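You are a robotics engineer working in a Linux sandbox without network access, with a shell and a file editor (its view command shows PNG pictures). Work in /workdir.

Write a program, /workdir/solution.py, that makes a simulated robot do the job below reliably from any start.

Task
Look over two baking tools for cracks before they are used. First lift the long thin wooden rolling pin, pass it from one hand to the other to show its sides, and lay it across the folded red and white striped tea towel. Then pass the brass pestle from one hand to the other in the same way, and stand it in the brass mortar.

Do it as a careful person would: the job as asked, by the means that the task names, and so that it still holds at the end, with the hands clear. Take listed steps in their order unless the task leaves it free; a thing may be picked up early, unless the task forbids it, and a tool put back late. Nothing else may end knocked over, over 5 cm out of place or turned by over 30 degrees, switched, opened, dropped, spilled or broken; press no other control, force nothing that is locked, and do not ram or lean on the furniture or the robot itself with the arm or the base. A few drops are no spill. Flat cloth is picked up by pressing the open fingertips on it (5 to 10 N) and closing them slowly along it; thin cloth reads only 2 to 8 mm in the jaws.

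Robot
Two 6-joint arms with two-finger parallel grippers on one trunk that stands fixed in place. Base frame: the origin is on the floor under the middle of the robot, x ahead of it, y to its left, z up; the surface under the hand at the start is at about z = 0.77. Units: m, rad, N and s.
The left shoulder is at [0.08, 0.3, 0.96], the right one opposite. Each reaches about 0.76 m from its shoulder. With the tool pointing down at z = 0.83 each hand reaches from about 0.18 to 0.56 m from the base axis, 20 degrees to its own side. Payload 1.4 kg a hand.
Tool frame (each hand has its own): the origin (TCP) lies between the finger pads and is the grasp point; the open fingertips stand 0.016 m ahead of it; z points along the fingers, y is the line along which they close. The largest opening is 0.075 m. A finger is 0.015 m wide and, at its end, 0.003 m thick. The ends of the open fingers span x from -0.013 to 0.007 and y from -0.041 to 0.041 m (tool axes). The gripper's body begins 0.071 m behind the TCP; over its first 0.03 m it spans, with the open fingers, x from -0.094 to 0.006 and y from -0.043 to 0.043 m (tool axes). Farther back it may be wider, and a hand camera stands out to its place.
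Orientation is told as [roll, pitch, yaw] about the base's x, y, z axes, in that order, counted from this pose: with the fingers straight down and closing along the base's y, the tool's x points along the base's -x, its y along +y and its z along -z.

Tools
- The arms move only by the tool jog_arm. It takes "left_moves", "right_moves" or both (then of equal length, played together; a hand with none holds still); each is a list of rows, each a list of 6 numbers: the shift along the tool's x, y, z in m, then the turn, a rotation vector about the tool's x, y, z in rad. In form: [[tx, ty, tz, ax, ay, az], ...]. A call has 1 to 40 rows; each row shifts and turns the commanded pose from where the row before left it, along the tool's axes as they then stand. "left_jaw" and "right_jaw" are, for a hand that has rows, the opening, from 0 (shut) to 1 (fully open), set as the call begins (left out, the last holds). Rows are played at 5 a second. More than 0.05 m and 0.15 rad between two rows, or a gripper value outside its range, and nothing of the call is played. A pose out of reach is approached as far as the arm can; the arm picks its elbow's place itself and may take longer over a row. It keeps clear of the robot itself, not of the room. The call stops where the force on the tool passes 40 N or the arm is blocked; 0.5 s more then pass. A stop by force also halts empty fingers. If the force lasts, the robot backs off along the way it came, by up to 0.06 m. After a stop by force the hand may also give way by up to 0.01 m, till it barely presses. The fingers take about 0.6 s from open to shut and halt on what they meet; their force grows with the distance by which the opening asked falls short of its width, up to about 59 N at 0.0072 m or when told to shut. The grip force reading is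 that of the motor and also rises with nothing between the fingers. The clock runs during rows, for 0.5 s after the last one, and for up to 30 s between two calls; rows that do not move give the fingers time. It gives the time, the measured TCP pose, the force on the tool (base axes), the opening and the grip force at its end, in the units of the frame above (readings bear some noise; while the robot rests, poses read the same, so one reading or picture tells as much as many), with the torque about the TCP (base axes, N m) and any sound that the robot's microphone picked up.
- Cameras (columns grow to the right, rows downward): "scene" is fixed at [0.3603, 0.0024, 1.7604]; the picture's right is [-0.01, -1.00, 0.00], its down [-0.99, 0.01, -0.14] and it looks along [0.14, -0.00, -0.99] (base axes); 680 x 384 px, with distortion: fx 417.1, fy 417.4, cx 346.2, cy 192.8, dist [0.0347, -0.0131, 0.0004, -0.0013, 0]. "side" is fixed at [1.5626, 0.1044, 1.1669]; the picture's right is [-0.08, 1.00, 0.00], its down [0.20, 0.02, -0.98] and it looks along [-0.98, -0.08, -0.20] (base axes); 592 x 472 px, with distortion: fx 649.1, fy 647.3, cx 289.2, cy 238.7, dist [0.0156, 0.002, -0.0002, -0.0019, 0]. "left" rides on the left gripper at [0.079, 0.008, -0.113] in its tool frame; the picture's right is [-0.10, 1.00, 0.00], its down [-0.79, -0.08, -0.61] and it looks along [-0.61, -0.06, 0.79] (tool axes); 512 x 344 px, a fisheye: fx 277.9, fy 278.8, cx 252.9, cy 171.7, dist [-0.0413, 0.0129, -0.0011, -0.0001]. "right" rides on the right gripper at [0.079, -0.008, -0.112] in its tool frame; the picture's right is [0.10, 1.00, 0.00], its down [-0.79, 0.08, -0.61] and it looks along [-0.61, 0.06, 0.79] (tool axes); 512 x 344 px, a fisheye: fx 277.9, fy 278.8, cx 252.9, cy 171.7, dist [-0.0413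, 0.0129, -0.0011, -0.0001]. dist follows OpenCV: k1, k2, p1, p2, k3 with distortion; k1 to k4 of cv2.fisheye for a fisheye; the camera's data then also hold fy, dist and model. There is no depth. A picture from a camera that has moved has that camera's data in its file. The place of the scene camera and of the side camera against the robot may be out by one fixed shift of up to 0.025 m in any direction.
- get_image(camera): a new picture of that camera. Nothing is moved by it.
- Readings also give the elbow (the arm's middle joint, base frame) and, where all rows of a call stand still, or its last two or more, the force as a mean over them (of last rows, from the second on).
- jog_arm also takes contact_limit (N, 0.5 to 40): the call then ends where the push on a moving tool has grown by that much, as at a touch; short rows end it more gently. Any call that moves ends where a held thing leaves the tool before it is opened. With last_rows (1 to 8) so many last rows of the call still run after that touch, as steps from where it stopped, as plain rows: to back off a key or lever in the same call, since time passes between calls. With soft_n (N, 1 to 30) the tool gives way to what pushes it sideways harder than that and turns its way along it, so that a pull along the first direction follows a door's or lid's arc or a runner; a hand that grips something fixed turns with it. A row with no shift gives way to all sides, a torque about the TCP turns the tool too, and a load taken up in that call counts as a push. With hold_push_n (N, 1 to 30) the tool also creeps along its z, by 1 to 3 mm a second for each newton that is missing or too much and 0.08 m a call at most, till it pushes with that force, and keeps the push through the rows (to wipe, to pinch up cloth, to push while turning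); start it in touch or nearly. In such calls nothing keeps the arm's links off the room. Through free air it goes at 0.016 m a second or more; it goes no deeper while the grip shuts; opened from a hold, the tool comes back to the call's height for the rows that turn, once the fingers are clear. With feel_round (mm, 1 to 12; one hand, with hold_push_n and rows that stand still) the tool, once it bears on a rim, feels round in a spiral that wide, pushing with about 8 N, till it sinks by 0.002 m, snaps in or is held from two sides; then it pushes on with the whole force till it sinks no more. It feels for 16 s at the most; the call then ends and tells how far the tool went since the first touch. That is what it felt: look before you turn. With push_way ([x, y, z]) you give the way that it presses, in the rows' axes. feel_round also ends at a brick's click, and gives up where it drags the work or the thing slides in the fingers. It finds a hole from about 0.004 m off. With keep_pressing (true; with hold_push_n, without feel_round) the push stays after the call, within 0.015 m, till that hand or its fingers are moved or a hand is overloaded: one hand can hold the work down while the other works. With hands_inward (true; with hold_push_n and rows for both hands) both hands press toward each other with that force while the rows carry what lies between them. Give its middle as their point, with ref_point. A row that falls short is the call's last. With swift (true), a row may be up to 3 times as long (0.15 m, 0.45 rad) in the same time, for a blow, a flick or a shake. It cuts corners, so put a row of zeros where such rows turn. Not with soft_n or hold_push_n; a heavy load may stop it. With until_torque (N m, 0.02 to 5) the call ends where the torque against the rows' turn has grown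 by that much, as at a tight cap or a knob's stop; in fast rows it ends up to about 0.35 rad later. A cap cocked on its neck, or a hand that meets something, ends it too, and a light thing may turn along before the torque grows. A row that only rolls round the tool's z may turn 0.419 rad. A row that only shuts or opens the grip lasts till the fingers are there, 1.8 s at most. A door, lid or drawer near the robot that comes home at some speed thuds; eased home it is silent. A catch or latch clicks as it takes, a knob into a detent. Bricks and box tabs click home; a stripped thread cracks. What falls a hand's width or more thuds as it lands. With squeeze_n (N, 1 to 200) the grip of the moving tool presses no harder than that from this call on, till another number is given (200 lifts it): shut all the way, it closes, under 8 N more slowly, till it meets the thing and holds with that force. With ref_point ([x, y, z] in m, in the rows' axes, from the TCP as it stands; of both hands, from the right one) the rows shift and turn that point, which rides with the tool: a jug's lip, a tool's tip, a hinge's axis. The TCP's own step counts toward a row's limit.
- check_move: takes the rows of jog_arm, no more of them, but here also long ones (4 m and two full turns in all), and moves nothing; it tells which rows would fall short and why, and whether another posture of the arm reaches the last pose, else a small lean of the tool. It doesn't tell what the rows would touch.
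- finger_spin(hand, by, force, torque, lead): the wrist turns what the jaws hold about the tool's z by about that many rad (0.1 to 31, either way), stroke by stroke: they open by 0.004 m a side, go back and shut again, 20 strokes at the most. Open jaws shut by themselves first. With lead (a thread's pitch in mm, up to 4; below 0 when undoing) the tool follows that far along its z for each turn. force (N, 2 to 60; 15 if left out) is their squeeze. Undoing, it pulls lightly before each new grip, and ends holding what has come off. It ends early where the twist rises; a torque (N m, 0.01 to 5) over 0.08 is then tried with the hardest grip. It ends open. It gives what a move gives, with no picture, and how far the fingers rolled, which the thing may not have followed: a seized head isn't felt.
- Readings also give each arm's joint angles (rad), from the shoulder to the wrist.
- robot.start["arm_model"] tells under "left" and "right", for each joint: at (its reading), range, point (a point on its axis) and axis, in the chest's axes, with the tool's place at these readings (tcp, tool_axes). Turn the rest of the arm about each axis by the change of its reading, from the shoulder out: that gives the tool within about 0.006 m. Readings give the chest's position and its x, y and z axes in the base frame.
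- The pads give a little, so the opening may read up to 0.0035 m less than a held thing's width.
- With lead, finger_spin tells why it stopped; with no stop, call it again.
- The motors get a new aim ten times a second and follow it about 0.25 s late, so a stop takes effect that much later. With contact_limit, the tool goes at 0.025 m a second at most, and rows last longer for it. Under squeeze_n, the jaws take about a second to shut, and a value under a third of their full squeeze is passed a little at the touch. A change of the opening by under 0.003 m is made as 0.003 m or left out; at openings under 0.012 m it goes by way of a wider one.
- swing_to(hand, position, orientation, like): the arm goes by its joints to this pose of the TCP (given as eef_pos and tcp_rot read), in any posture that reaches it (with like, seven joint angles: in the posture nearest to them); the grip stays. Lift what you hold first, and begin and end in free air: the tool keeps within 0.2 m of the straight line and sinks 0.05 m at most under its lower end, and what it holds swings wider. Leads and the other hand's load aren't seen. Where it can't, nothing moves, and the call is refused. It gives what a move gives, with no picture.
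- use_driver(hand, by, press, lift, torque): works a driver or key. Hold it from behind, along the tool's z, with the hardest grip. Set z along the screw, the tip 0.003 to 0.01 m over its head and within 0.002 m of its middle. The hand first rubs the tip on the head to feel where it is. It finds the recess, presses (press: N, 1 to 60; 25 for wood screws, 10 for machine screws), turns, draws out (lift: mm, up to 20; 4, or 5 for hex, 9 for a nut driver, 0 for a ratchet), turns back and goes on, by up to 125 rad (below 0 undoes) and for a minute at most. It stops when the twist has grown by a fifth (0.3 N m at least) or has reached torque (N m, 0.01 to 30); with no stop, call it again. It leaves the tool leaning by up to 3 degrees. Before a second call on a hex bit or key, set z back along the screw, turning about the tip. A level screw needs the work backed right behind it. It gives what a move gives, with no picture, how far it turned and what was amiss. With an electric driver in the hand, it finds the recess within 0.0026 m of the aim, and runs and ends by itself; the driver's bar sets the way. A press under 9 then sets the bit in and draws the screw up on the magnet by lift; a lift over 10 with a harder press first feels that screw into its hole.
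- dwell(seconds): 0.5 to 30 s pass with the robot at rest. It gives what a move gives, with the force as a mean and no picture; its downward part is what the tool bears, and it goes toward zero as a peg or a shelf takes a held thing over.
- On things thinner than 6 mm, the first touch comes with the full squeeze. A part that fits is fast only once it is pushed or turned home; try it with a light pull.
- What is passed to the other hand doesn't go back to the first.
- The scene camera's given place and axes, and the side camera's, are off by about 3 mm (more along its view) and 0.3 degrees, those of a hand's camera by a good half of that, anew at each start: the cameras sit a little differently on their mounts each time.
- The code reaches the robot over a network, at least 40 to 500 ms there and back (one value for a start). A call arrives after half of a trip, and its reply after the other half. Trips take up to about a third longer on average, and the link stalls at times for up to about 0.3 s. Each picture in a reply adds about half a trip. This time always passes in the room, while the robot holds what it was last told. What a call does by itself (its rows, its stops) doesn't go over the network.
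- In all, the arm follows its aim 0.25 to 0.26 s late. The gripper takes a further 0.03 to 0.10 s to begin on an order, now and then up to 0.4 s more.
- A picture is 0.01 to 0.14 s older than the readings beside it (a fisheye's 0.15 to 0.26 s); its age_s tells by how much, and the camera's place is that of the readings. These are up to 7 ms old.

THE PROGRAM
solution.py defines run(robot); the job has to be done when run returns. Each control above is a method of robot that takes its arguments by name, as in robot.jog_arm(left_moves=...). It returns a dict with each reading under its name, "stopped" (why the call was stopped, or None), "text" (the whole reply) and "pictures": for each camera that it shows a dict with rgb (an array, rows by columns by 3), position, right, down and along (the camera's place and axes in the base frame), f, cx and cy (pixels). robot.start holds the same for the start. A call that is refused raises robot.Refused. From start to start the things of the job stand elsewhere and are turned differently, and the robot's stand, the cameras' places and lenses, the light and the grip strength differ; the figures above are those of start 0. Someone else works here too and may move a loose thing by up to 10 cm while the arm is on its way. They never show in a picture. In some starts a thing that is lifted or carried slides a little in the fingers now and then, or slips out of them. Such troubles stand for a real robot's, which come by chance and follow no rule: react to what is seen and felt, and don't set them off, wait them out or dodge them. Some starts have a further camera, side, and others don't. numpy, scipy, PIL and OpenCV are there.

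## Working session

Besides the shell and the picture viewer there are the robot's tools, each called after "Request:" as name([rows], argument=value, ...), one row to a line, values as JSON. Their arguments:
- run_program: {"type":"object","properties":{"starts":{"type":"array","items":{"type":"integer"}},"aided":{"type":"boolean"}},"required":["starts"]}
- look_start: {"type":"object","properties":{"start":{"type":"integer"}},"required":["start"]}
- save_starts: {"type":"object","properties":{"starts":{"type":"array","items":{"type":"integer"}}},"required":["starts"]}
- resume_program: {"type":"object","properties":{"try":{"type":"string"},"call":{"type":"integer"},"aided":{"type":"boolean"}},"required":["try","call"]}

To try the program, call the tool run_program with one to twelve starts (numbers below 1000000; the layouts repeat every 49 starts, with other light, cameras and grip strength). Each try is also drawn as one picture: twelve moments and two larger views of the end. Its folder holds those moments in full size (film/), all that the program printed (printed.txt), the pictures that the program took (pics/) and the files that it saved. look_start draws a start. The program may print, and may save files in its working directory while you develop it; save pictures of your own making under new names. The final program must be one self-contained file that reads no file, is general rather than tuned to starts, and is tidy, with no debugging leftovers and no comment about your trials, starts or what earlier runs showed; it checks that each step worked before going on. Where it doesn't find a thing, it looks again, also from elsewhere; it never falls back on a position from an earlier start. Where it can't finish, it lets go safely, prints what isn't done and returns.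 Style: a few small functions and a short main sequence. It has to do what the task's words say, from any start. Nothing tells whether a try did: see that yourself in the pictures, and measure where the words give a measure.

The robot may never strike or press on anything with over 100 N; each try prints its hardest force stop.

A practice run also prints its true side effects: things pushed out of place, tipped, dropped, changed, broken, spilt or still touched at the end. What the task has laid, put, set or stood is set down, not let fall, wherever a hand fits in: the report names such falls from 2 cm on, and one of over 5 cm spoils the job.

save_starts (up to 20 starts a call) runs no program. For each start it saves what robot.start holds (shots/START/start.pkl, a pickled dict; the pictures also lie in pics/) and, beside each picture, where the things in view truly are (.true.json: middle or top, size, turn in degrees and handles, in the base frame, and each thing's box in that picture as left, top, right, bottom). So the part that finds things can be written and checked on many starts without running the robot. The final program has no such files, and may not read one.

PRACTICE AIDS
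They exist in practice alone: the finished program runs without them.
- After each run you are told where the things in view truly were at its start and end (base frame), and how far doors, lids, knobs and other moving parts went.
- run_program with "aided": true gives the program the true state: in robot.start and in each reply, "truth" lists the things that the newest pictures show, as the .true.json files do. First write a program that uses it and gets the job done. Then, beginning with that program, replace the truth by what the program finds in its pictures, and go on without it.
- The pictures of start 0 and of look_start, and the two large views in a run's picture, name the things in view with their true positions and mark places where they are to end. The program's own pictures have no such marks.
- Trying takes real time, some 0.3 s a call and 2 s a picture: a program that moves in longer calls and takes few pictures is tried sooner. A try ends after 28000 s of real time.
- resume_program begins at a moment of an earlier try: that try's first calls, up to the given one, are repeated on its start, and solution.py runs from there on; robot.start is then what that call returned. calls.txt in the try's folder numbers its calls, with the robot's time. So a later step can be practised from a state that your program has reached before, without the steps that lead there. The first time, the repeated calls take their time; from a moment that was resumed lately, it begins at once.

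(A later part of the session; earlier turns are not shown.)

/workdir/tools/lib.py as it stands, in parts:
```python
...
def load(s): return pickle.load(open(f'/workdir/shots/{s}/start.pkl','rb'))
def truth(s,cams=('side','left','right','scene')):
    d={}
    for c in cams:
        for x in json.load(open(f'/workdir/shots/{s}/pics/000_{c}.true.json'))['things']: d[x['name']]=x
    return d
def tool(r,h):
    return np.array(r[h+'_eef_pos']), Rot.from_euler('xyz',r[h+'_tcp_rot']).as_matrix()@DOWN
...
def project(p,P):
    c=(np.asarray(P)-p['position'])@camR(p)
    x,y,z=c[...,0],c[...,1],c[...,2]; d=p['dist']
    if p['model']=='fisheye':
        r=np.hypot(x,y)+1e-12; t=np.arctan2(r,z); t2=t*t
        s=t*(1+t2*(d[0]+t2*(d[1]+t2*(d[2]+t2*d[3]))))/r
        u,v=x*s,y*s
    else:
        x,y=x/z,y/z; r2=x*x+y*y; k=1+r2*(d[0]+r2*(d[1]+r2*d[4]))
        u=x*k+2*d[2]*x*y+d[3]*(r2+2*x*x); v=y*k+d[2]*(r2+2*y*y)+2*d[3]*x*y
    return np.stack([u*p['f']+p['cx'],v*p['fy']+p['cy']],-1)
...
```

View /workdir/view/a.png

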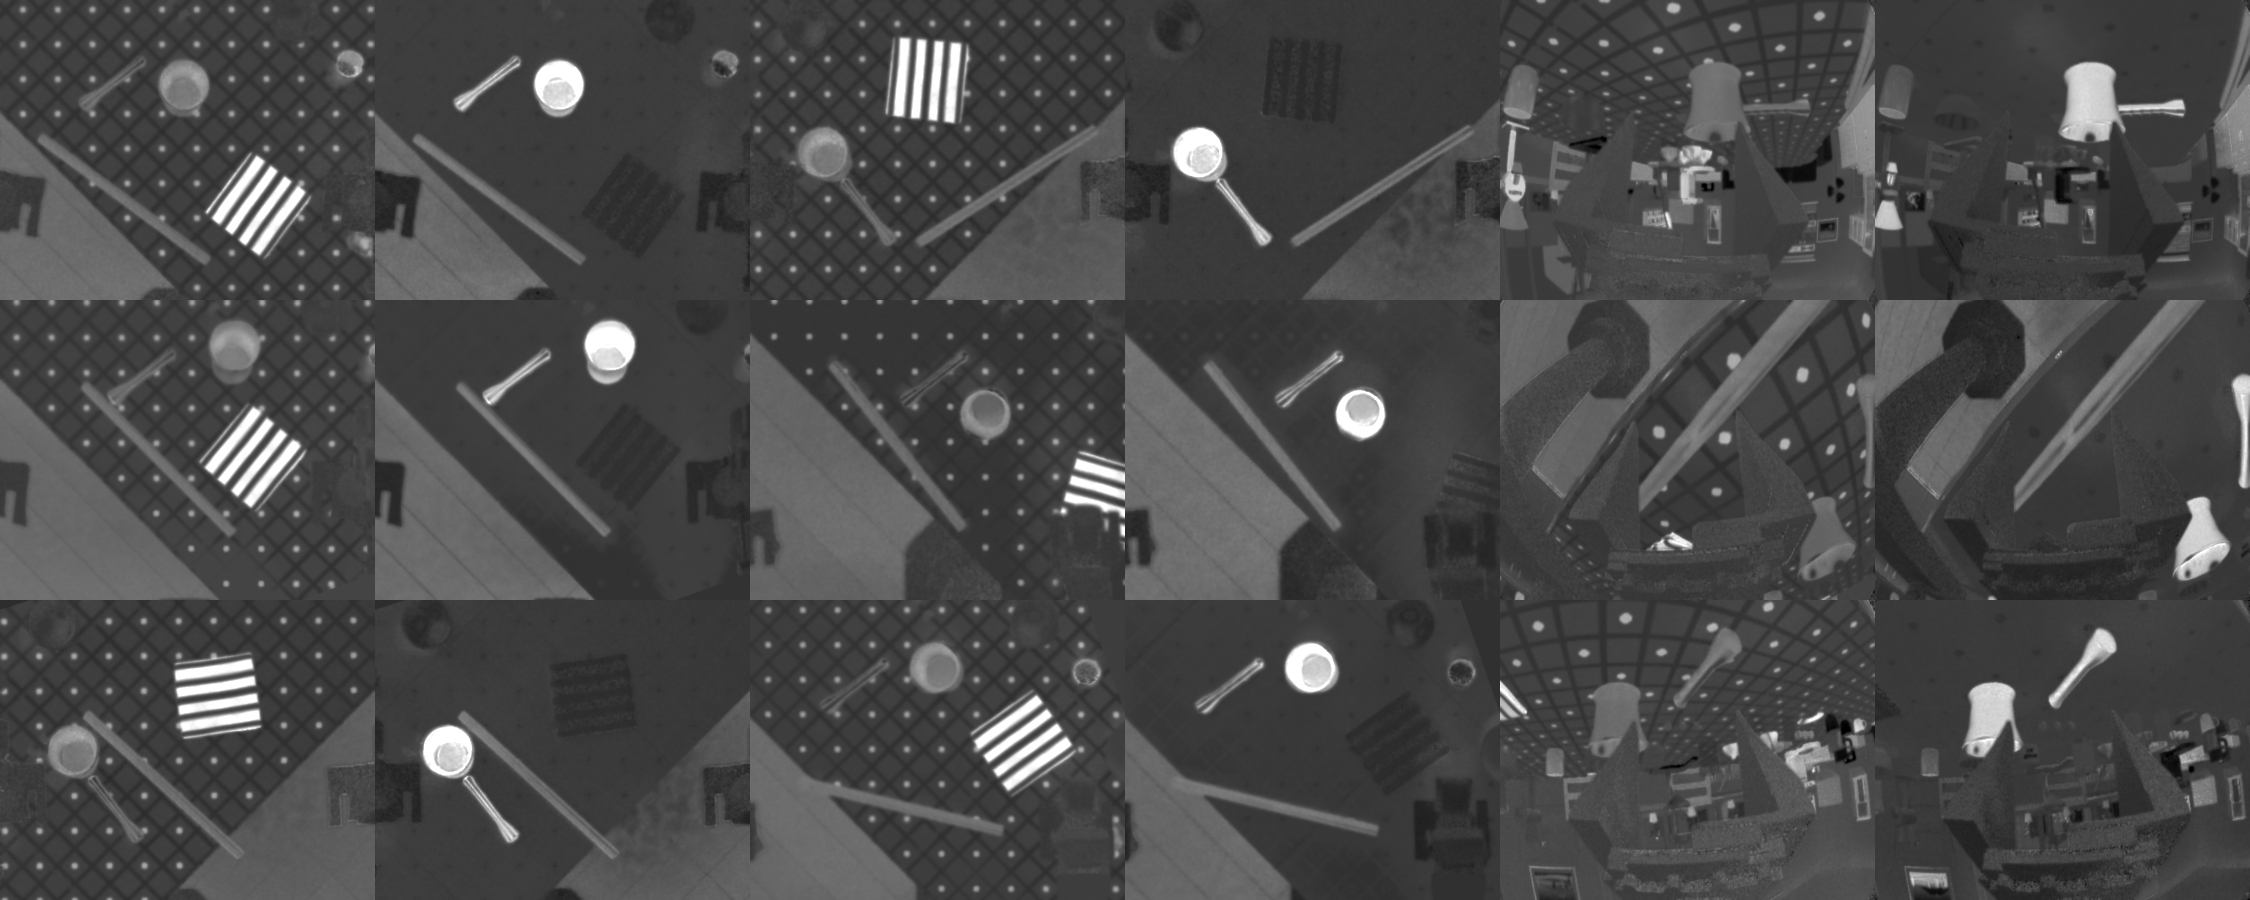

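```bash
cd /workdir; mkdir -p src; cat > src/a_head.py <<'E'
"""Look over a rolling pin and a pestle: pass each from hand to hand, then lay the pin
across the tea towel and stand the pestle in the mortar.

All places are reckoned in the frame of the overhead camera. The dots of the tablecloth tie
the hand cameras, and through them the arms, to that frame.
"""
from collections import namedtuple

import cv2
import numpy as np
from scipy.ndimage import distance_transform_edt, median as labelled_median
from scipy.optimize import least_squares
from scipy.spatial import cKDTree
from scipy.spatial.transform import Rotation

TABLE = 0.77
TOWEL_TOP, TOWEL_SIDE = TABLE + 0.017, 0.16
MORTAR_FLOOR, MORTAR_RIM = TABLE + 0.017, TABLE + 0.077
UP = np.array([0.0, 0.0, 1.0])
SIDE = {"left": 1, "right": -1}
OTHER = {"left": "right", "right": "left"}

# A turned thing: its radii r at the stations s along its axis (from its middle), the height
# of its middle when it rests on the table, and the station of its centre of mass.
Shape = namedtuple("Shape", "name colour s r height balance")
PIN = Shape("rolling pin", "wood", np.array([-0.21, 0.21]), np.array([0.011, 0.011]), 0.011, 0.0)
PESTLE = Shape("pestle", "brass", np.array([-0.081, -0.075, -0.059, -0.033, 0.057, 0.074, 0.081]),
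               np.array([0.008, 0.016, 0.0145, 0.0085, 0.01, 0.012, 0.005]), 0.014, -0.013)
MORTAR = Shape("mortar", "brass", np.array([-0.0385, -0.022, 0.015, 0.0385]),
               np.array([0.042, 0.036, 0.04, 0.049]), 0.0385, 0.0)


class Trouble(Exception):
    """A step did not work out."""


def unit(v):
    return v / (np.linalg.norm(v, axis=-1, keepdims=True) + 1e-12)


def spin(vector):
    return Rotation.from_rotvec(vector).as_matrix()


def apply(R, v):
    return np.einsum("...ij,...j->...i", R, v)


def about(axis, angle):
    """Rotation matrices about a coordinate axis."""
    angle = np.asarray(angle, float)
    R, i, j = np.zeros(angle.shape + (3, 3)), (axis + 1) % 3, (axis + 2) % 3
    R[..., axis, axis] = 1
    R[..., i, i] = R[..., j, j] = np.cos(angle)
    R[..., j, i], R[..., i, j] = np.sin(angle), -np.sin(angle)
    return R


def level(angle):
    """Level unit vectors with the given headings."""
    return about(2, angle)[..., 0]


E
cat > src/c_see.py <<'E'
# ---------------------------------------------------------------- pictures

CELL = 0.0025
GRID = np.stack(np.meshgrid(np.arange(0.05, 1.1, CELL), np.arange(-0.7, 0.7, CELL), indexing="ij"), -1)


def ramp(value, low, high):
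    return np.clip((value - low) / (high - low), 0, 1)


def disc(size):
    return cv2.getStructuringElement(cv2.MORPH_ELLIPSE, (int(size) | 1, int(size) | 1))


def blur(image, sigma):
    return cv2.GaussianBlur(image.astype(np.float32), (0, 0), sigma)


class View:
    """A picture with its camera, and its colours as log ratios to the cloth's white."""

    def __init__(self, picture):
        self.place = np.array(picture["position"], float)
        self.axes = np.array([picture["right"], picture["down"], picture["along"]], float).T
        self.focal = np.array([picture["f"], picture.get("fy", picture["f"])])
        self.centre = np.array([picture["cx"], picture["cy"]])
        self.lens = np.r_[picture.get("dist", []), np.zeros(5)][:5]
        self.fisheye = picture.get("model") == "fisheye"
        rgb = blur(picture["rgb"], 0.6) + 6
        pale = (rgb.min(2) > 0.72 * rgb.max(2)) & (rgb.min(2) > 0.5 * np.percentile(rgb, 90))
        tone = np.log(rgb / np.median(rgb[pale] if pale.any() else rgb.reshape(-1, 3), 0))
        self.red, self.yellow, self.light = tone[..., 0] - tone[..., 1], tone[..., 1] - tone[..., 2], tone[..., 1]
        self.hidden = np.zeros(rgb.shape[:2], np.uint8)

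    def bend(self, angle):
        k = self.lens
        return 1 + k[0] * angle ** 2 + k[1] * angle ** 4 + k[2] * angle ** 6 + k[3] * angle ** 8

    def project(self, points):
        x, y, z = np.moveaxis((points - self.place) @ self.axes, -1, 0)
        if self.fisheye:
            radius = np.hypot(x, y) + 1e-12
            angle = np.minimum(np.arctan2(radius, z), 1.5)
            flat = np.stack([x, y], -1) * (angle * self.bend(angle) / radius)[..., None]
        else:
            k1, k2, p1, p2, k3 = self.lens
            x, y = np.clip([x / np.maximum(z, 1e-3), y / np.maximum(z, 1e-3)], -1.3, 1.3)
            q = x * x + y * y
            gain = 1 + q * (k1 + q * (k2 + q * k3)) + 2 * (p1 * y + p2 * x)
            flat = np.stack([x * gain + p2 * q, y * gain + p1 * q], -1)
        return flat * self.focal + self.centre

    def rays(self, pixels):
        flat = (pixels - self.centre) / self.focal
        if self.fisheye:
            angle = radius = np.linalg.norm(flat, axis=1) + 1e-12
            for _ in range(6):
                angle = radius / self.bend(angle)
            return np.c_[flat * (np.sin(angle) / radius)[:, None], np.cos(angle)] @ self.axes.T
        flat = cv2.undistortPoints(flat[:, None], np.eye(3), self.lens)[:, 0]
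        return unit(np.c_[flat, np.ones(len(flat))]) @ self.axes.T

    def from_above(self, image, z):
        """The image laid onto GRID at height z; zero where the camera does not see."""
        uv = self.project(np.dstack([GRID, np.full(GRID.shape[:2], z)])).astype(np.float32)
        return cv2.remap(image.astype(np.float32), uv[..., 0], uv[..., 1], cv2.INTER_LINEAR)

    def evidence(self, colour, bulk=None):
        """+1 where the colour shows, -1 where it does not, 0 where the view is blocked.
        Patches of the colour that are wider than `bulk` pixels tell nothing either."""
        wood = ramp(self.yellow, 0.08, 0.24) * ramp(self.red, 0.03, 0.16) * ramp(self.red, 0.8, 0.6)
        brass = ramp(self.yellow - np.maximum(self.red, 0), 0.08, 0.3)
        red = ramp(self.red - np.maximum(self.yellow, 0), 0.35, 0.7)
        match = {"wood": wood * (1 - brass), "brass": brass, "red": red}[colour]
        if colour == "brass":
            match = cv2.morphologyEx(match, cv2.MORPH_CLOSE, disc(7 if self.fisheye else 5))
        dark = (self.light < -0.7) & (abs(self.red) < 0.2) & (self.yellow < 0.15)
        blocked = dark | (self.hidden > 0)
        if colour == "red":
            blocked |= np.maximum(wood, brass) > 0.5
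        if bulk:
            blocked |= cv2.morphologyEx((match > 0.5).astype(np.uint8), cv2.MORPH_OPEN, disc(bulk)) > 0
        return (2 * match - 1) * ~blocked


def on_table(place, rays):
    return place + rays * ((TABLE - place[..., 2:]) / np.minimum(rays[..., 2:], -0.02))


def flat(points):
    return points[..., 0] + 1j * points[..., 1]


# ---------------------------------------------------------------- the cloth's dots

def dot_rays(view):
    """Rays to the red dots of the tablecloth."""
    red = blur(view.red - 0.6 * np.maximum(view.yellow, 0), 0.5)
    bump = cv2.morphologyEx(red, cv2.MORPH_TOPHAT, disc(41 if view.fisheye else 13))
    count, labels, boxes, _ = cv2.connectedComponentsWithStats((bump > 0.25).astype(np.uint8))
    dots = []
    for label in range(1, count):
        x, y, w, h, area = boxes[label]
        if not 6 <= area <= 1500 or min(x, y, red.shape[1] - x - w, red.shape[0] - y - h) == 0:
            continue
        pixels = np.argwhere(labels[y:y + h, x:x + w] == label)[:, ::-1] + [x, y]
        rays = view.rays(pixels)
        points = on_table(view.place, rays)
        narrow, wide = 4 * np.sqrt(np.abs(np.linalg.eigvalsh(np.cov(points[:, :2].T))))
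        if rays[:, 2].max() < -0.12 and 0.007 < narrow and wide < min(0.026, 2.2 * narrow):
            dots.append(unit((bump[pixels[:, 1], pixels[:, 0]] - 0.2) @ rays))
    return np.reshape(dots, (-1, 3))


def find_lattice(view):
    """Step and origin (complex numbers) of the square lattice of dots, or None."""
    points = on_table(view.place, dot_rays(view))
    if len(points) < 20:
        return None
    dots = flat(points)
    gaps, nearest = cKDTree(points).query(points, 5)
    steps, pitch = (dots[nearest[:, 1:]] - dots[:, None]).ravel(), np.median(gaps[:, 1:3])
    step = pitch * np.exp(0.25j * np.angle(np.sum(steps[abs(abs(steps) / pitch - 1) < 0.1] ** 4)))
    cells = (dots - 0.55) / step
    near = np.argsort(abs(cells))[:25]
    phase = [np.angle(np.exp(2j * np.pi * part[near]).sum()) / (2 * np.pi) for part in (cells.real, cells.imag)]
    origin = 0.55 + step * complex(*phase)
    for reach in (0.25, 0.4, 0.8):
        cells = (dots - origin) / step
        good = (abs(cells - np.round(cells)) < 0.1) & (abs(dots - origin) < reach)
        if good.sum() < 6:
            return None
        step, origin = np.polyfit(np.round(cells[good]), dots[good], 1)
    return step, origin


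def register(view, lattice, pivot, drift, spread):
    """The shift and the turn about `pivot` that put the view's dots on the lattice, or None.
    `drift` is the shift to expect and `spread` the likely size of the turn."""
    step, origin = lattice
    rays = dot_rays(view)
    rays = rays[np.linalg.norm(on_table(view.place, rays) - view.place, axis=1) < 0.65]
    if len(rays) < 8:
        return None

    def cast(x):
        R = spin(x[..., 3:])
        place = (pivot + x[..., :3] + apply(R, view.place - pivot))[..., None, :]
        turned = rays @ np.swapaxes(R, -1, -2)
        return place, turned, (flat(on_table(place, turned)) - origin) / step

    def misses(x, cells):
        place, turned, _ = cast(x)
        nodes = np.round(cells) * step + origin
        return (unit(np.c_[nodes.real, nodes.imag, np.full(len(rays), TABLE)] - place) - turned) * view.focal[0]

    prior = np.r_[drift, 0, 0, 0]
    tries = prior + np.random.default_rng(0).normal(size=(8000, 6)) * [0, 0, 0.004, spread, spread, 1.4 * spread]
    cells, steep = cast(tries)[2], -rays[:, 2]
    waves = np.exp(2j * np.pi * np.stack([cells.real, cells.imag])) @ steep
    best = np.argmax(abs(waves).sum(0))
    slip = complex(*np.angle(waves[:, best])) / (2 * np.pi) * step
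    x = tries[best] - [slip.real, slip.imag, 0, 0, 0, 0]
    for _ in range(3):
        cells = cast(x)[2]
        x = least_squares(lambda y: np.r_[misses(y, cells).ravel(), (y - prior) / np.repeat([0.03, 3 * spread], 3)],
                          x, loss="cauchy", f_scale=1.5, x_scale=0.01).x
    good = np.linalg.norm(misses(x, cast(x)[2]), axis=1) < 1.5
    return (x[:3], spin(x[3:])) if good.sum() >= max(8, 0.6 * len(rays)) else None


# ---------------------------------------------------------------- finding things

def depth_inside(shape, middle, axis, place, rays):
    """How far (m) each ray passes inside the outline of a turned thing."""
    offset, cos = middle - place, rays @ axis
    sin = np.sqrt(np.maximum(1 - cos ** 2, 1e-6))
    aside = abs(np.cross(rays, axis) @ offset) / sin
    along = (cos * (rays @ offset) - axis @ offset) / sin
    body = np.minimum(np.interp(along / sin, shape.s, shape.r) - aside, shape.s[-1] * sin - abs(along))
    squash = shape.r[:, None] * np.maximum(abs(cos), 0.02)
    x, y = aside / shape.r[:, None], (along - shape.s[:, None] * sin) / squash
    size = np.hypot(x, y)
    rings = (1 - size) * size / (np.hypot(x / shape.r[:, None], y / squash) + 1e-9)
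    return np.maximum(body, rings.max(0))


def outline(view, shape, pose, stride=1):
    """The view's pixels, their rays, and how deep each lies in the thing's outline."""
    pixels = np.mgrid[:view.red.shape[1]:stride, :view.red.shape[0]:stride].reshape(2, -1).T
    rays = view.rays(pixels)
    depth = depth_inside(shape, *pose, view.place, rays)
    nearest = pose[0] + np.clip((view.place - pose[0]) @ pose[1], *shape.s[[0, -1]]) * pose[1]
    return pixels, rays, np.where(rays @ unit(nearest - view.place) > 0, depth, -1)


def sighting(view, shape, pose, mortar):
    """Rays near the thing's expected outline, and whether each shows the thing's colour."""
    distance = max(np.linalg.norm(pose[0] - view.place), 0.1)
    width = 2 * shape.r.max() * view.focal[0] / (min(distance, 0.2) if view.fisheye else distance)
    evidence = view.evidence(shape.colour, 2.2 * width if shape is PIN else None)
    pixels, rays, depth = outline(view, shape, pose, 2 if view.fisheye else 1)
    evidence = evidence[pixels[:, 1], pixels[:, 0]]
    keep = (depth > -0.025) & (evidence != 0)
    if shape is PESTLE and mortar is not None:
        keep[keep] = depth_inside(MORTAR, mortar, UP, view.place, rays[keep]) < -0.003
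    return view.place, rays[keep], (evidence[keep] + 1) / 2, distance / view.focal[0], (depth > 0).sum()


def fit(shape, pose_of, spread, views, mortar=None):
    """Fit the outline to the views. pose_of(x) gives (middle, axis); x is expected within `spread` of 0.
    Returns the pose, the share of its visible outline that matches, and the share that is visible."""
    x, spread = np.zeros(len(spread)), np.array(spread)
    for soft in (0.004, 0.0):
        seen = [sighting(view, shape, pose_of(x), mortar) for view in views]

        def misfit(y):
            pose = pose_of(y * spread)
            return np.concatenate([0.5 + 0.5 * np.tanh(depth_inside(shape, *pose, place, rays) / max(soft, pixel))
                                   - shows for place, rays, shows, pixel, _ in seen] + [y])

        x = least_squares(misfit, x / spread, max_nfev=15, ftol=1e-4, xtol=1e-3).x * spread
    shown = np.concatenate([shows[depth_inside(shape, *pose_of(x), place, rays) > 0] for place, rays, shows, *_ in seen])
    return pose_of(x), shown.sum() / max(len(shown), 1), len(shown) / max(sum(s[4] for s in seen), 1)


def fit_lying(shape, pose, views, mortar=None):
    heading = np.arctan2(pose[1][1], pose[1][0])
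    return fit(shape, lambda x: (pose[0] + [x[0], x[1], 0], level(heading + x[2])), [0.02, 0.02, 0.2], views, mortar)


def fit_mortar(middle, views):
    return fit(MORTAR, lambda x: (middle + [x[0], x[1], 0], UP), [0.02, 0.02], views)


def search(evidence, inside, size, headings):
    """Best (score, place, heading) for a footprint inside(along, across) in a map over GRID."""
    offsets = np.arange(-int(size / CELL), int(size / CELL) + 1) * CELL
    cells = offsets[:, None] + 1j * offsets
    best = (-np.inf,)
    for heading in headings:
        turned = cells * np.exp(-1j * heading)
        stencil = inside(turned.real, turned.imag).astype(np.float32)
        score = cv2.filter2D(evidence, -1, stencil / stencil.clip(0).sum(), borderType=cv2.BORDER_CONSTANT)
        if score.max() > best[0]:
            best = score.max(), GRID[np.unravel_index(score.argmax(), score.shape)], heading
    return best


def find_mortar(view):
    evidence = view.from_above(view.evidence("brass"), MORTAR_RIM - 0.02)
    score, place, _ = search(evidence, lambda a, b: np.hypot(a, b) < 0.045, 0.05, [0])
    (middle, _), match, visible = fit_mortar(np.r_[place, TABLE + MORTAR.height], [view])
    return middle if score > 0.4 and match > 0.75 and visible > 0.5 else None


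def find_rod(view, shape, mortar):
    """Middle and axis of the pin or the pestle where it lies, or None."""
    z = TABLE + shape.height
    evidence = view.evidence(shape.colour, 0.045 * view.focal[0] / (view.place[2] - z))
    score, place, heading = search(
        view.from_above(evidence, z), lambda a, b: abs(b) < np.interp(a, shape.s, shape.r, 0, 0),
        shape.s[-1] + 0.01, np.radians(np.arange(0, 180, 2 if shape is PIN else 5)))
    fits = [fit_lying(shape, (np.r_[place, z], level(heading + turn)), [view], mortar)
            for turn in ([0] if shape is PIN else [0, np.pi])]
    pose, match, visible = max(fits, key=lambda result: result[1])
    return pose if score > 0.25 and match > 0.7 and visible > 0.5 else None


def find_towel(views):
    """Middle and heading of the towel, or None."""
    total = np.zeros(GRID.shape[:2], np.float32)
    for view in views:
        evidence = view.from_above(view.evidence("red"), TOWEL_TOP)
        evidence[np.linalg.norm(GRID - view.place[:2], axis=-1) > 3 * (view.place[2] - TABLE)] = 0
        stripes = cv2.morphologyEx(evidence, cv2.MORPH_CLOSE, disc(0.022 / CELL))
        white = cv2.morphologyEx((stripes > 0.5) * (evidence < 0) * np.float32(1), cv2.MORPH_DILATE, disc(0.05 / CELL))
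        total += np.where(stripes > 0, stripes * white, stripes)
    score, place, heading = search(total.clip(-1, 1), lambda a, b: np.maximum(abs(a), abs(b)) < TOWEL_SIDE / 2,
                                   0.12, np.radians(np.arange(0, 90, 5)))
    return (np.r_[place, TOWEL_TOP], heading) if score > 0.4 else None


E
cat > tools/t_see.py <<'E'
import sys,time; sys.path.insert(0,'tools')
from lib import load,truth,tool
exec(open('src/a_head.py').read()+open('src/c_see.py').read())
np.set_printoptions(precision=1,suppress=True,linewidth=200)
for s in range(int(sys.argv[1]),int(sys.argv[2])):
    st=load(s); t=truth(s); t0=time.time(); v=View(st['pictures']['scene']); lat=find_lattice(v); o=f'{s:2d} {abs(lat[0])*1000:.1f} '
    m=find_mortar(v); ref=(m-t['brass mortar']['centre'])[:2]*1000 if m is not None else np.zeros(2); o+=f'M{ref if m is not None else None} '
    for sh,n,off in((PIN,'thin rolling pin',0),(PESTLE,'brass pestle',-90)):
        p=find_rod(v,sh,m)
        if p is None: o+=' NONE'; continue
        e=np.degrees(np.arctan2(p[1][1],p[1][0]))-t[n]['yaw']-off; e=(e+90)%180-90 if sh is PIN else (e+180)%360-180
        o+=f" {sh.name[:3]}{(p[0]-t[n]['centre'])[:2]*1000-ref} {e:.1f}"
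    w=find_towel([v]); o+=f" tow{(w[0]-t['folded tea towel']['centre'])[:2]*1000-ref}" if w else ' NOTOWEL'
    t1=time.time()
    for h in SIDE:
        r=register(View(st['pictures'][h]),lat,tool(st,h)[0],np.zeros(3),0.05)
        o+=f" {h[0]}{r[0]*1000-[*ref,0]}{np.degrees(Rotation.from_matrix(r[1]).as_rotvec())}" if r else ' -'
    print(o,f'{t1-t0:.1f}s {time.time()-t1:.1f}s')
E
export OMP_NUM_THREADS=1; (python3 tools/t_see.py 0 30 > /tmp/o1 2>&1 & python3 tools/t_see.py 30 60 > /tmp/o2 2>&1; wait); cat /tmp/o1 /tmp/o2
```

```text
 0 70.2 M[-17.   -7.8]  rol[ 2.1 -0.4] -0.5 pes[-0.7  0.3] -7.2 tow[1.  0.8] l[ 2.9 -0.9  1.9][-2.4  3.5 -7.8] r[ 4.4  2.1 -1.4][-0.8  1.5 -6.1] 6.0s 0.3s
 1 70.8 M[12.8  6.4]  rol[-0.1  0.7] 0.1 NONE NOTOWEL l[ 1.6  2.5 -1.7][ 2.1  1.6 -2.2] r[1.2 1.4 1.9][ 0.3 -7.3 -1.4] 4.8s 0.3s
 2 70.5 M[-17.   11.9]  rol[ 2.3 -0.3] 0.2 pes[ 1.6 -2.9] -7.5 tow[-2.  -0.9] l[ 1.5 -3.7  0.4][1.2 0.7 8.3] r[-2.2  0.5  1.2][ 0.4 -0.6 -0.2] 4.8s 0.3s
 3 71.1 M[-5.   3.1]  rol[1.2 1.9] -0.0 pes[ 1.5 -1. ] -7.7 tow[-5.5 -3.6] l[ 1.   6.6 -1.1][ 0.5  0.8 -5. ] r[-0.6  1.2  3.5][1.4 1.2 1.1] 4.7s 0.3s
 4 70.6 M[ -0.2 -14.6]  rol[-0.1 -1. ] 0.6 pes[1.3 0.2] -7.1 tow[-4.8  2.1] l[ 2.6  1.2 -3.2][0.8 1.1 1.8] r[-0.8  0.7  6.5][-1.3 -1.4  2.2] 5.6s 0.4s
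 5 70.2 M[ -0.8 -12. ]  rol[2.3 2. ] 0.1 pes[ 1.1 -0.9] -8.1 tow[ 0.3 -9. ] l[ 8.   1.1 -0.9][-1.4  2.5  0.8] r[2.1 1.1 0.5][-0.8  0.   3.8] 4.9s 0.3s
 6 70.2 M[8.9 8.8]  rol[0.8 1.9] -0.1 pes[ 4.7 -6.6] -7.3 tow[ 1.6 -4.8] l[ 4.1 -5.   2.7][-0.3  3.9  2.1] r[ 8.9 -2.   2.7][-1.8 -6.9  3.6] 4.1s 0.3s
 7 70.1 M[-13.9 -12.4]  rol[-2.3  0.3] 0.6 pes[ 4.9 -0.4] -7.2 tow[-14.1   0.9] l[ 3.8 -2.6 -1.5][-0.8  0.1 -0.9] r[ 3.   2.7 -0.3][-0.7 -4.7 -2.9] 4.6s 0.4s
 8 70.5 M[11.4 12.7]  rol[ 1.7 -0.2] 0.4 pes[ 2.3 -2.7] -7.4 tow[ -9.9 -14.2] l[ 2.4  0.5 -2.6][-1.1  0.9  1.6] r[ 7.2  0.8 -0.2][ 1.7  0.2 -0.9] 3.5s 0.3s
 9 71.0 M[19.2  1.6]  rol[ 0.5 -0.8] -0.2 pes[ 1.8 -2.7] -7.0 tow[-0.7  3.4] l[2.  4.4 3.6][-3.  -1.6 -2.3] r[ 2.2 -3.7  0.9][-2.1 -0.7  0.8] 4.0s 0.3s
10 70.5 M[ 7.3 14.1]  rol[2.9 0.7] 0.1 pes[ 2.6 -2. ] -7.7 tow[-3.8 -0.6] l[9.7 4.1 0.4][-0.9  0.8 -3.4] r[1.6 3.9 1.1][ 2.3 -3.1 -2. ] 3.3s 0.2s
11 70.5 M[ -5.4 -22.7]  rol[ 2.5 -0.2] -0.5 NONE NOTOWEL - r[ 2.3  0.3 -1.1][-1.1 -2.2  2.5] 4.0s 0.3s
12 71.0 M[12.5  5.7]  rol[0.7 1.3] -0.1 pes[0.6 0.5] -7.5 tow[-8.  -8.7] l[-1.5  4.   2.5][-1.6  3.1 -0. ] r[-0.2 -0.1  1.3][ 0.7 -0.5  0.7] 4.1s 0.2s
13 70.7 M[ -7.  -20.4]  rol[ 3.3 -1.9] -0.4 pes[2.6 0.5] -7.1 tow[-2.5 -1.6] l[1.7 0.3 5.8][ 1.1  0.3 -1.6] r[-0.4  0.1  6.9][ 2.3  1.7 -0.4] 4.4s 0.4s
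14 70.7 M[13.9  5.6]  rol[-0.2  0.6] -0.1 pes[3.2 2. ] -7.5 tow[ 0.1 -1.6] l[3.1 0.1 0.7][ 0.2 -1.1 -2.5] r[4.2 0.7 0.7][ 1.4 -3.2  2.6] 3.9s 0.3s
15 70.6 M[20.4 -4.2]  rol[ 1.7 -1. ] 0.1 pes[ 3.2 -4.1] -7.5 tow[-4.4 -0.3] l[3.5 2.  0.7][ 0.9  3.5 -1.1] r[ 6.7 -0.7 -2.1][ 0.1 -0.8  1.3] 3.6s 0.2s
16 70.6 M[-12.7  -1.8]  rol[-1.  -1.2] -0.1 pes[ 0.3 -3.1] -8.7 tow[ -9.3 -13.7] - r[-1.7  1.3  2.3][ 0.3 -2.5 -3.5] 4.3s 0.3s
17 70.8 M[-11.7  12.3]  rol[0.8 6.3] -0.0 pes[ 0.7 -0.1] -7.5 tow[-3.3 -1.3] l[-1.2  0.5  1.1][-1.7 -2.  -0.5] r[-1.2  0.8  2.4][0.1 2.8 1.1] 4.0s 0.3s
18 70.6 M[-24.2  -1.8]  rol[-1.1  2.3] -0.5 pes[ 1.4 -0.4] -7.7 tow[-5.8  2.3] l[0.2 4.9 5.4][-0.4  0.6 -3.6] r[-0.   3.8  0.4][-0.1  0.3 -1.1] 4.1s 0.2s
19 70.6 M[  2.1 -22.3]  rol[ 1.2 -0.4] -0.1 NONE tow[-13.1  -4.2] l[3.1 5.4 0.9][-1.9  1.3 -1.4] r[ 3.2 -0.4 -1.1][ 0.4 -1.  -1.2] 6.5s 0.3s
20 70.4 M[5.7 9. ]  rol[2.4 0.7] -0.2 pes[ 1.1 -2.2] -7.6 tow[-0.2  1.5] l[ 2.9 -0.6  0.3][ 0.2 -3.3  1. ] r[ 4.9  0.1 -1.7][-1.5  0.4 -0.8] 5.1s 0.4s
21 70.6 M[ -7.2 -10.4]  rol[0.8 2.8] 0.1 pes[ 2.7 -0.8] -7.4 tow[-7.8  2.4] l[ 0.9 -0.3  1.6][-1.  -0.1  1.6] r[-0.9 -0.8  2.7][-0.   0.8 -0.9] 5.4s 0.3s
22 70.9 M[-1.  21.4]  rol[-0.9  0.8] 0.1 pes[0.6 0.3] -7.5 tow[-2.5 -0.9] l[ 2.2  0.  -0.1][-0.2 -1.2  2.1] r[-2.4  2.7  4.1][-0.7 -0.5  2.8] 6.2s 0.3s
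23 70.5 M[-11.5 -11.7]  rol[ 1.  -0.2] -0.6 pes[ 1.2 -2.8] -7.5 tow[1.5 0.7] l[ 2.1  2.  -0.7][-0.1  0.1  3.1] r[-1.5  1.8  0. ][ 0.4 -1.8  1.9] 4.9s 0.3s
24 70.8 M[-7.6 11.2]  rol[-0.5  0.3] 0.4 pes[-1.4  0.3] -7.0 tow[-9.9 10.8] l[-2.2  4.1 -0.4][ 1.8 -0.1 -1.6] r[-0.3 -1.2  1.9][-1.3  1.6  3.8] 5.2s 0.3s
25 70.6 M[-8.7 15. ]  rol[ 0.4 -0.7] 0.2 pes[ 1.1 -1. ] -7.4 tow[-1.3  3. ] l[2.7 2.5 1.6][ 2.1  0.4 -3.1] r[ 2.7  2.8 -0.1][-1.8  3.  -0.2] 5.0s 0.3s
26 70.7 M[-9.7 -5.6]  rol[0.6 0.3] 0.3 pes[-2.1 -0.6] -7.0 tow[ 2.2 -1.4] l[ 1.8 -1.7 -0.4][-1.2 -3.9  2. ] r[ 0.3 -0.   1.6][1.5 3.6 0.1] 4.8s 0.3s
27 70.7 M[18.5 -6.3]  rol[1.7 1. ] 0.2 pes[ 1.4 -0.6] -7.5 tow[-7.5  1.3] - r[1.7 1.5 2.4][ 1.8 -4.  -1.5] 4.9s 0.4s
28 70.9 M[ -5.6 -19.4]  rol[0.1 1.2] -0.2 pes[0.7 0.2] -7.4 tow[ 3.6 -0.6] l[-0.6  1.7  1. ][ 0.   2.5 -2. ] r[ 0.9 -2.6 -2. ][ 0.1 -0.2  1.5] 4.6s 0.5s
29 70.7 M[-20.1  -0.2]  rol[ 1.1 -0.8] 0.1 pes[ 1.  -1.5] -7.3 tow[-0.4  5.2] l[-1.5  1.4  2.8][-0.4 -2.7 -2.7] r[-0.6 -2.2  0.6][2.4 2.8 4.4] 4.4s 0.3s
30 70.8 M[-13.7   1.3]  rol[1.3 1.6] 0.0 pes[0.7 0.4] -8.2 tow[ -7.8 -11.8] - r[-3.8  2.   1.4][-1.5 -0.1  5.3] 5.6s 0.3s
31 71.1 M[-17.7  -9.5]  rol[-1.4  0.9] -0.5 pes[ 0.4 -1. ] -7.8 tow[-16.8   8. ] - r[-3.3  1.6  0. ][-0.6 -3.3  2. ] 6.5s 0.3s
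32 70.4 M[-16.3  11.2]  rol[4.1 4.8] 0.2 pes[ 2.5 -3.6] -7.3 tow[-11.2  10.3] l[-0.5 -3.7  0.7][ 0.3 -1.4  2.7] r[2.9 1.3 4.1][0.1 3.9 0.6] 3.9s 0.3s
33 70.3 M[ -7.7 -10.6]  rol[ 0.6 -3.4] -0.2 pes[ 0.2 -2.1] -7.3 tow[2.7 4.6] - r[ 2.2 -3.1 -0. ][ 0.9 -4.  -2.3] 5.7s 0.3s
34 70.9 M[ -5.1 -12.5]  rol[-1.8 -0.3] 0.4 pes[-0.4 -0.6] -7.1 tow[-3.9  4. ] - r[-1.8 -3.   2.2][-1.5 -3.4  2.4] 4.1s 0.3s
35 70.3 M[ 1.1 21.7]  rol[ 1.8 -3.8] 0.4 pes[ 0.5 -1.1] -6.9 tow[2.9 9.8] l[ 0.1 -0.6 -1.2][ 1.   3.6 -2.5] r[ 3.6 -0.1 -1.2][-0.2  0.6  1.8] 5.5s 0.3s
36 70.5 M[12.9 10.4]  rol[0.5 2.6] 0.1 pes[4.6 3.3] -7.6 tow[-8.9 -6.9] l[2.9 1.9 0.2][-0.1 -1.7 -2. ] r[ 3.9  3.2 -2.7][ 0.7  0.7 -2. ] 4.0s 0.3s
37 71.2 M[ 11.1 -17. ]  rol[-0.7  2.6] 0.1 pes[0.7 0.7] -7.3 NOTOWEL l[ 3.9 10.2  0.7][ 0.2  1.9 -3.6] r[-2.3 -1.4  3.2][ 2.2 -1.  -2.2] 4.1s 0.3s
38 70.5 M[ -0.4 -15.5]  rol[2.5 1.3] 0.0 pes[ 3.1 -2.5] -7.5 tow[-3.6  1.5] l[7.7 0.5 2.2][-0.   0.3  0.4] r[ 1.6  0.7 -0.6][ 1.6 -0.6  2.6] 3.9s 0.3s
39 70.6 M[-16.6   1.1]  rol[1.6 6. ] -0.6 pes[ 1.3 -0.4] -7.8 tow[-13.4 -12.1] l[ 1.7  0.8 -0.9][-1.5  2.5  0.6] r[-2.1  3.3  4.4][1.3 3.1 0.5] 3.5s 0.2s
40 70.4 M[-16.3  12.2]  rol[-0.5  1.9] 0.2 pes[ 0.7 -1.8] -6.8 tow[3.8 0.3] l[ 0.  -1.8  1.5][-1.8  5.1 -1. ] r[ 6.4  1.6 -1.4][ 0.8 -1.  -0.3] 3.9s 0.3s
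41 70.7 M[-14.7   2.3]  rol[1.8 2. ] 0.3 pes[0.4 0.1] -7.7 tow[-3.8 -2.8] l[-0.7  1.2  3.3][ 1.2 -4.  -0.6] r[-0.6  3.3  0.3][1.5 1.5 2.2] 4.3s 0.3s
42 70.5 M[11.2  6.6]  rol[ 2.1 -2.2] -0.4 pes[ 3.6 -4.9] -7.4 tow[-16.2  -6.1] - r[ 1.8 -1.6  1. ][ 0.6 -1.6  0.1] 3.8s 0.3s
43 70.6 M[ 12.6 -14.7]  rol[ 0.9 -3. ] 0.2 pes[ 3.5 -0.9] -7.4 tow[-10.6 -10.3] l[ 2.2  1.  -0.2][-2.6  1.6  4.1] r[ 3.2 -2.1 -0. ][-0.8  3.3 -0.2] 4.4s 0.4s
44 70.3 M[-20.7   4.8]  rol[3.2 5.7] -0.4 pes[ 0.8 -1.5] -7.0 tow[-4.3 -5.8] l[ 3.4 -2.9 -1.5][ 1.1  0.8 -0.9] r[2.3 1.5 1.7][0.  3.2 0.6] 4.3s 0.3s
45 70.4 M[ -9.1 -11.1]  rol[2.6 1.6] -0.0 pes[1.7 0.4] -8.7 tow[-3.4  1.1] l[ 5.7  1.2 -0.7][-0.1 -0.4  2.8] r[0.4 3.9 2.2][ 0.3  0.4 -0.5] 4.0s 0.3s
46 70.9 M[-16.5  11.2]  rol[0.5 1.9] -0.7 pes[ 2.4 -0.6] -7.8 tow[-4.5  1.3] l[4.  4.3 1.8][-0.4 -0.6  1.3] r[-2.9  2.4  0.6][-0.3  1.3  0. ] 3.7s 0.3s
47 70.6 M[  3.8 -16.4]  rol[ 0.5 -1.3] 0.0 pes[-0.2 -0.7] -7.3 tow[-0.8 -6.6] l[2.9 1.1 0.7][0.2 1.2 1.6] r[-1.7 -1.6  2. ][ 0.6 -0.6  3.3] 4.7s 0.3s
48 70.9 M[-12.4  -7.2]  rol[-1.6  0.1] 0.5 pes[ 0.3 -0.6] -7.3 NOTOWEL l[-1.2  1.2  3.1][-0.1  0.1 -1. ] r[-0.5 -0.   4.1][ 2.1  2.9 -1.1] 4.7s 0.2s
49 70.5 M[-7.2 20.9]  rol[2.5 0.5] -0.5 pes[-0.1 -0.5] -7.8 tow[ -8.8 -15.4] - r[-0.2  1.7  3.8][-0.9  1.5 -5.8] 6.5s 0.5s
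50 70.5 M[ 9.7 14.9]  rol[-0.  -1.8] 0.4 pes[ 0.6 -2. ] -7.3 tow[-0.7  0.6] l[ 1.8  0.3 -3.2][ 1.9  1.  -1.9] r[ 4.7 -1.8 -1.3][ 0.3 -7.2 -1.3] 5.0s 0.3s
51 70.5 M[-11.5  -5.9]  rol[2.4 0.3] 0.3 NONE tow[  2.5 -18.1] l[ 4.8 -0.   2.8][1.2 0.5 8.4] r[0.1 1.8 4.3][ 0.4 -0.8 -0.1] 5.2s 0.3s
52 70.9 M[ 4.8 13.8]  rol[ 0.9 -0.5] 0.2 pes[-0.9  0.3] -7.2 tow[-12.8 -14.3] l[-0.4  5.1  0.8][ 0.6  1.1 -4.6] r[0.2 0.3 1. ][1.7 1.3 1.5] 5.7s 0.3s
53 70.7 M[5.4 8.8]  rol[0.2 1.6] 0.2 pes[2.6 3.1] -7.4 tow[-10.4   1.2] l[-0.4  0.6  1.2][0.8 1.2 1.4] r[-4.7  3.6  2. ][-1.4 -1.4  2.1] 5.2s 0.3s
54 70.5 M[-10.4  15.9]  rol[2.  2.5] -0.2 pes[0.5 1.2] -9.6 tow[-2.6 -9.4] - r[-0.6  3.7  1. ][-0.7 -0.4  3. ] 6.6s 0.3s
55 70.7 M[-4.6 16.2]  rol[-0.4  1.2] -0.1 pes[ 3.2 -4.7] -7.1 tow[ 0.1 -4.7] l[ 1.6 -0.2  2.4][-0.4  3.6  1.9] r[0.5 0.  4.1][-1.8 -7.1  3.3] 5.2s 0.3s
56 70.9 M[-8.7 -8.2]  rol[-3.3 -0.2] 0.1 pes[ 3.7 -0.6] -7.5 tow[-19.3  -3.3] l[ 2.9 -0.3  0.6][-0.9  0.3 -1.1] r[-0.2  1.5  0.5][-0.9 -4.7 -3. ] 4.7s 0.3s
57 70.9 M[-15.9  -5.3]  rol[-1.  -1.4] 0.4 pes[ 1.7 -2.6] -7.0 tow[-0.1  1.3] l[ 1.7  2.  -1.2][-1.1  0.9  1.8] r[-0.9 -0.4  3.6][ 1.6  0.3 -0.7] 5.8s 0.3s
58 70.4 M[-18.7   5.4]  rol[ 2.1 -0.6] -0.4 pes[ 3.8 -3.7] -7.5 tow[-0.3  2.1] l[4.5 4.  3.7][-2.8 -1.9 -2.4] r[3.5 2.6 0.3][-1.7 -0.6  0.5] 4.4s 0.3s
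59 71.0 M[23.9  2.3]  rol[-1.  -0.2] 0.6 pes[-1.2  1. ] -7.2 NOTOWEL l[1.4 3.8 0.8][-0.7  0.4 -2.5] r[ 4.1 -3.  -0. ][ 2.4 -2.9 -1.3] 4.7s 0.2s
```

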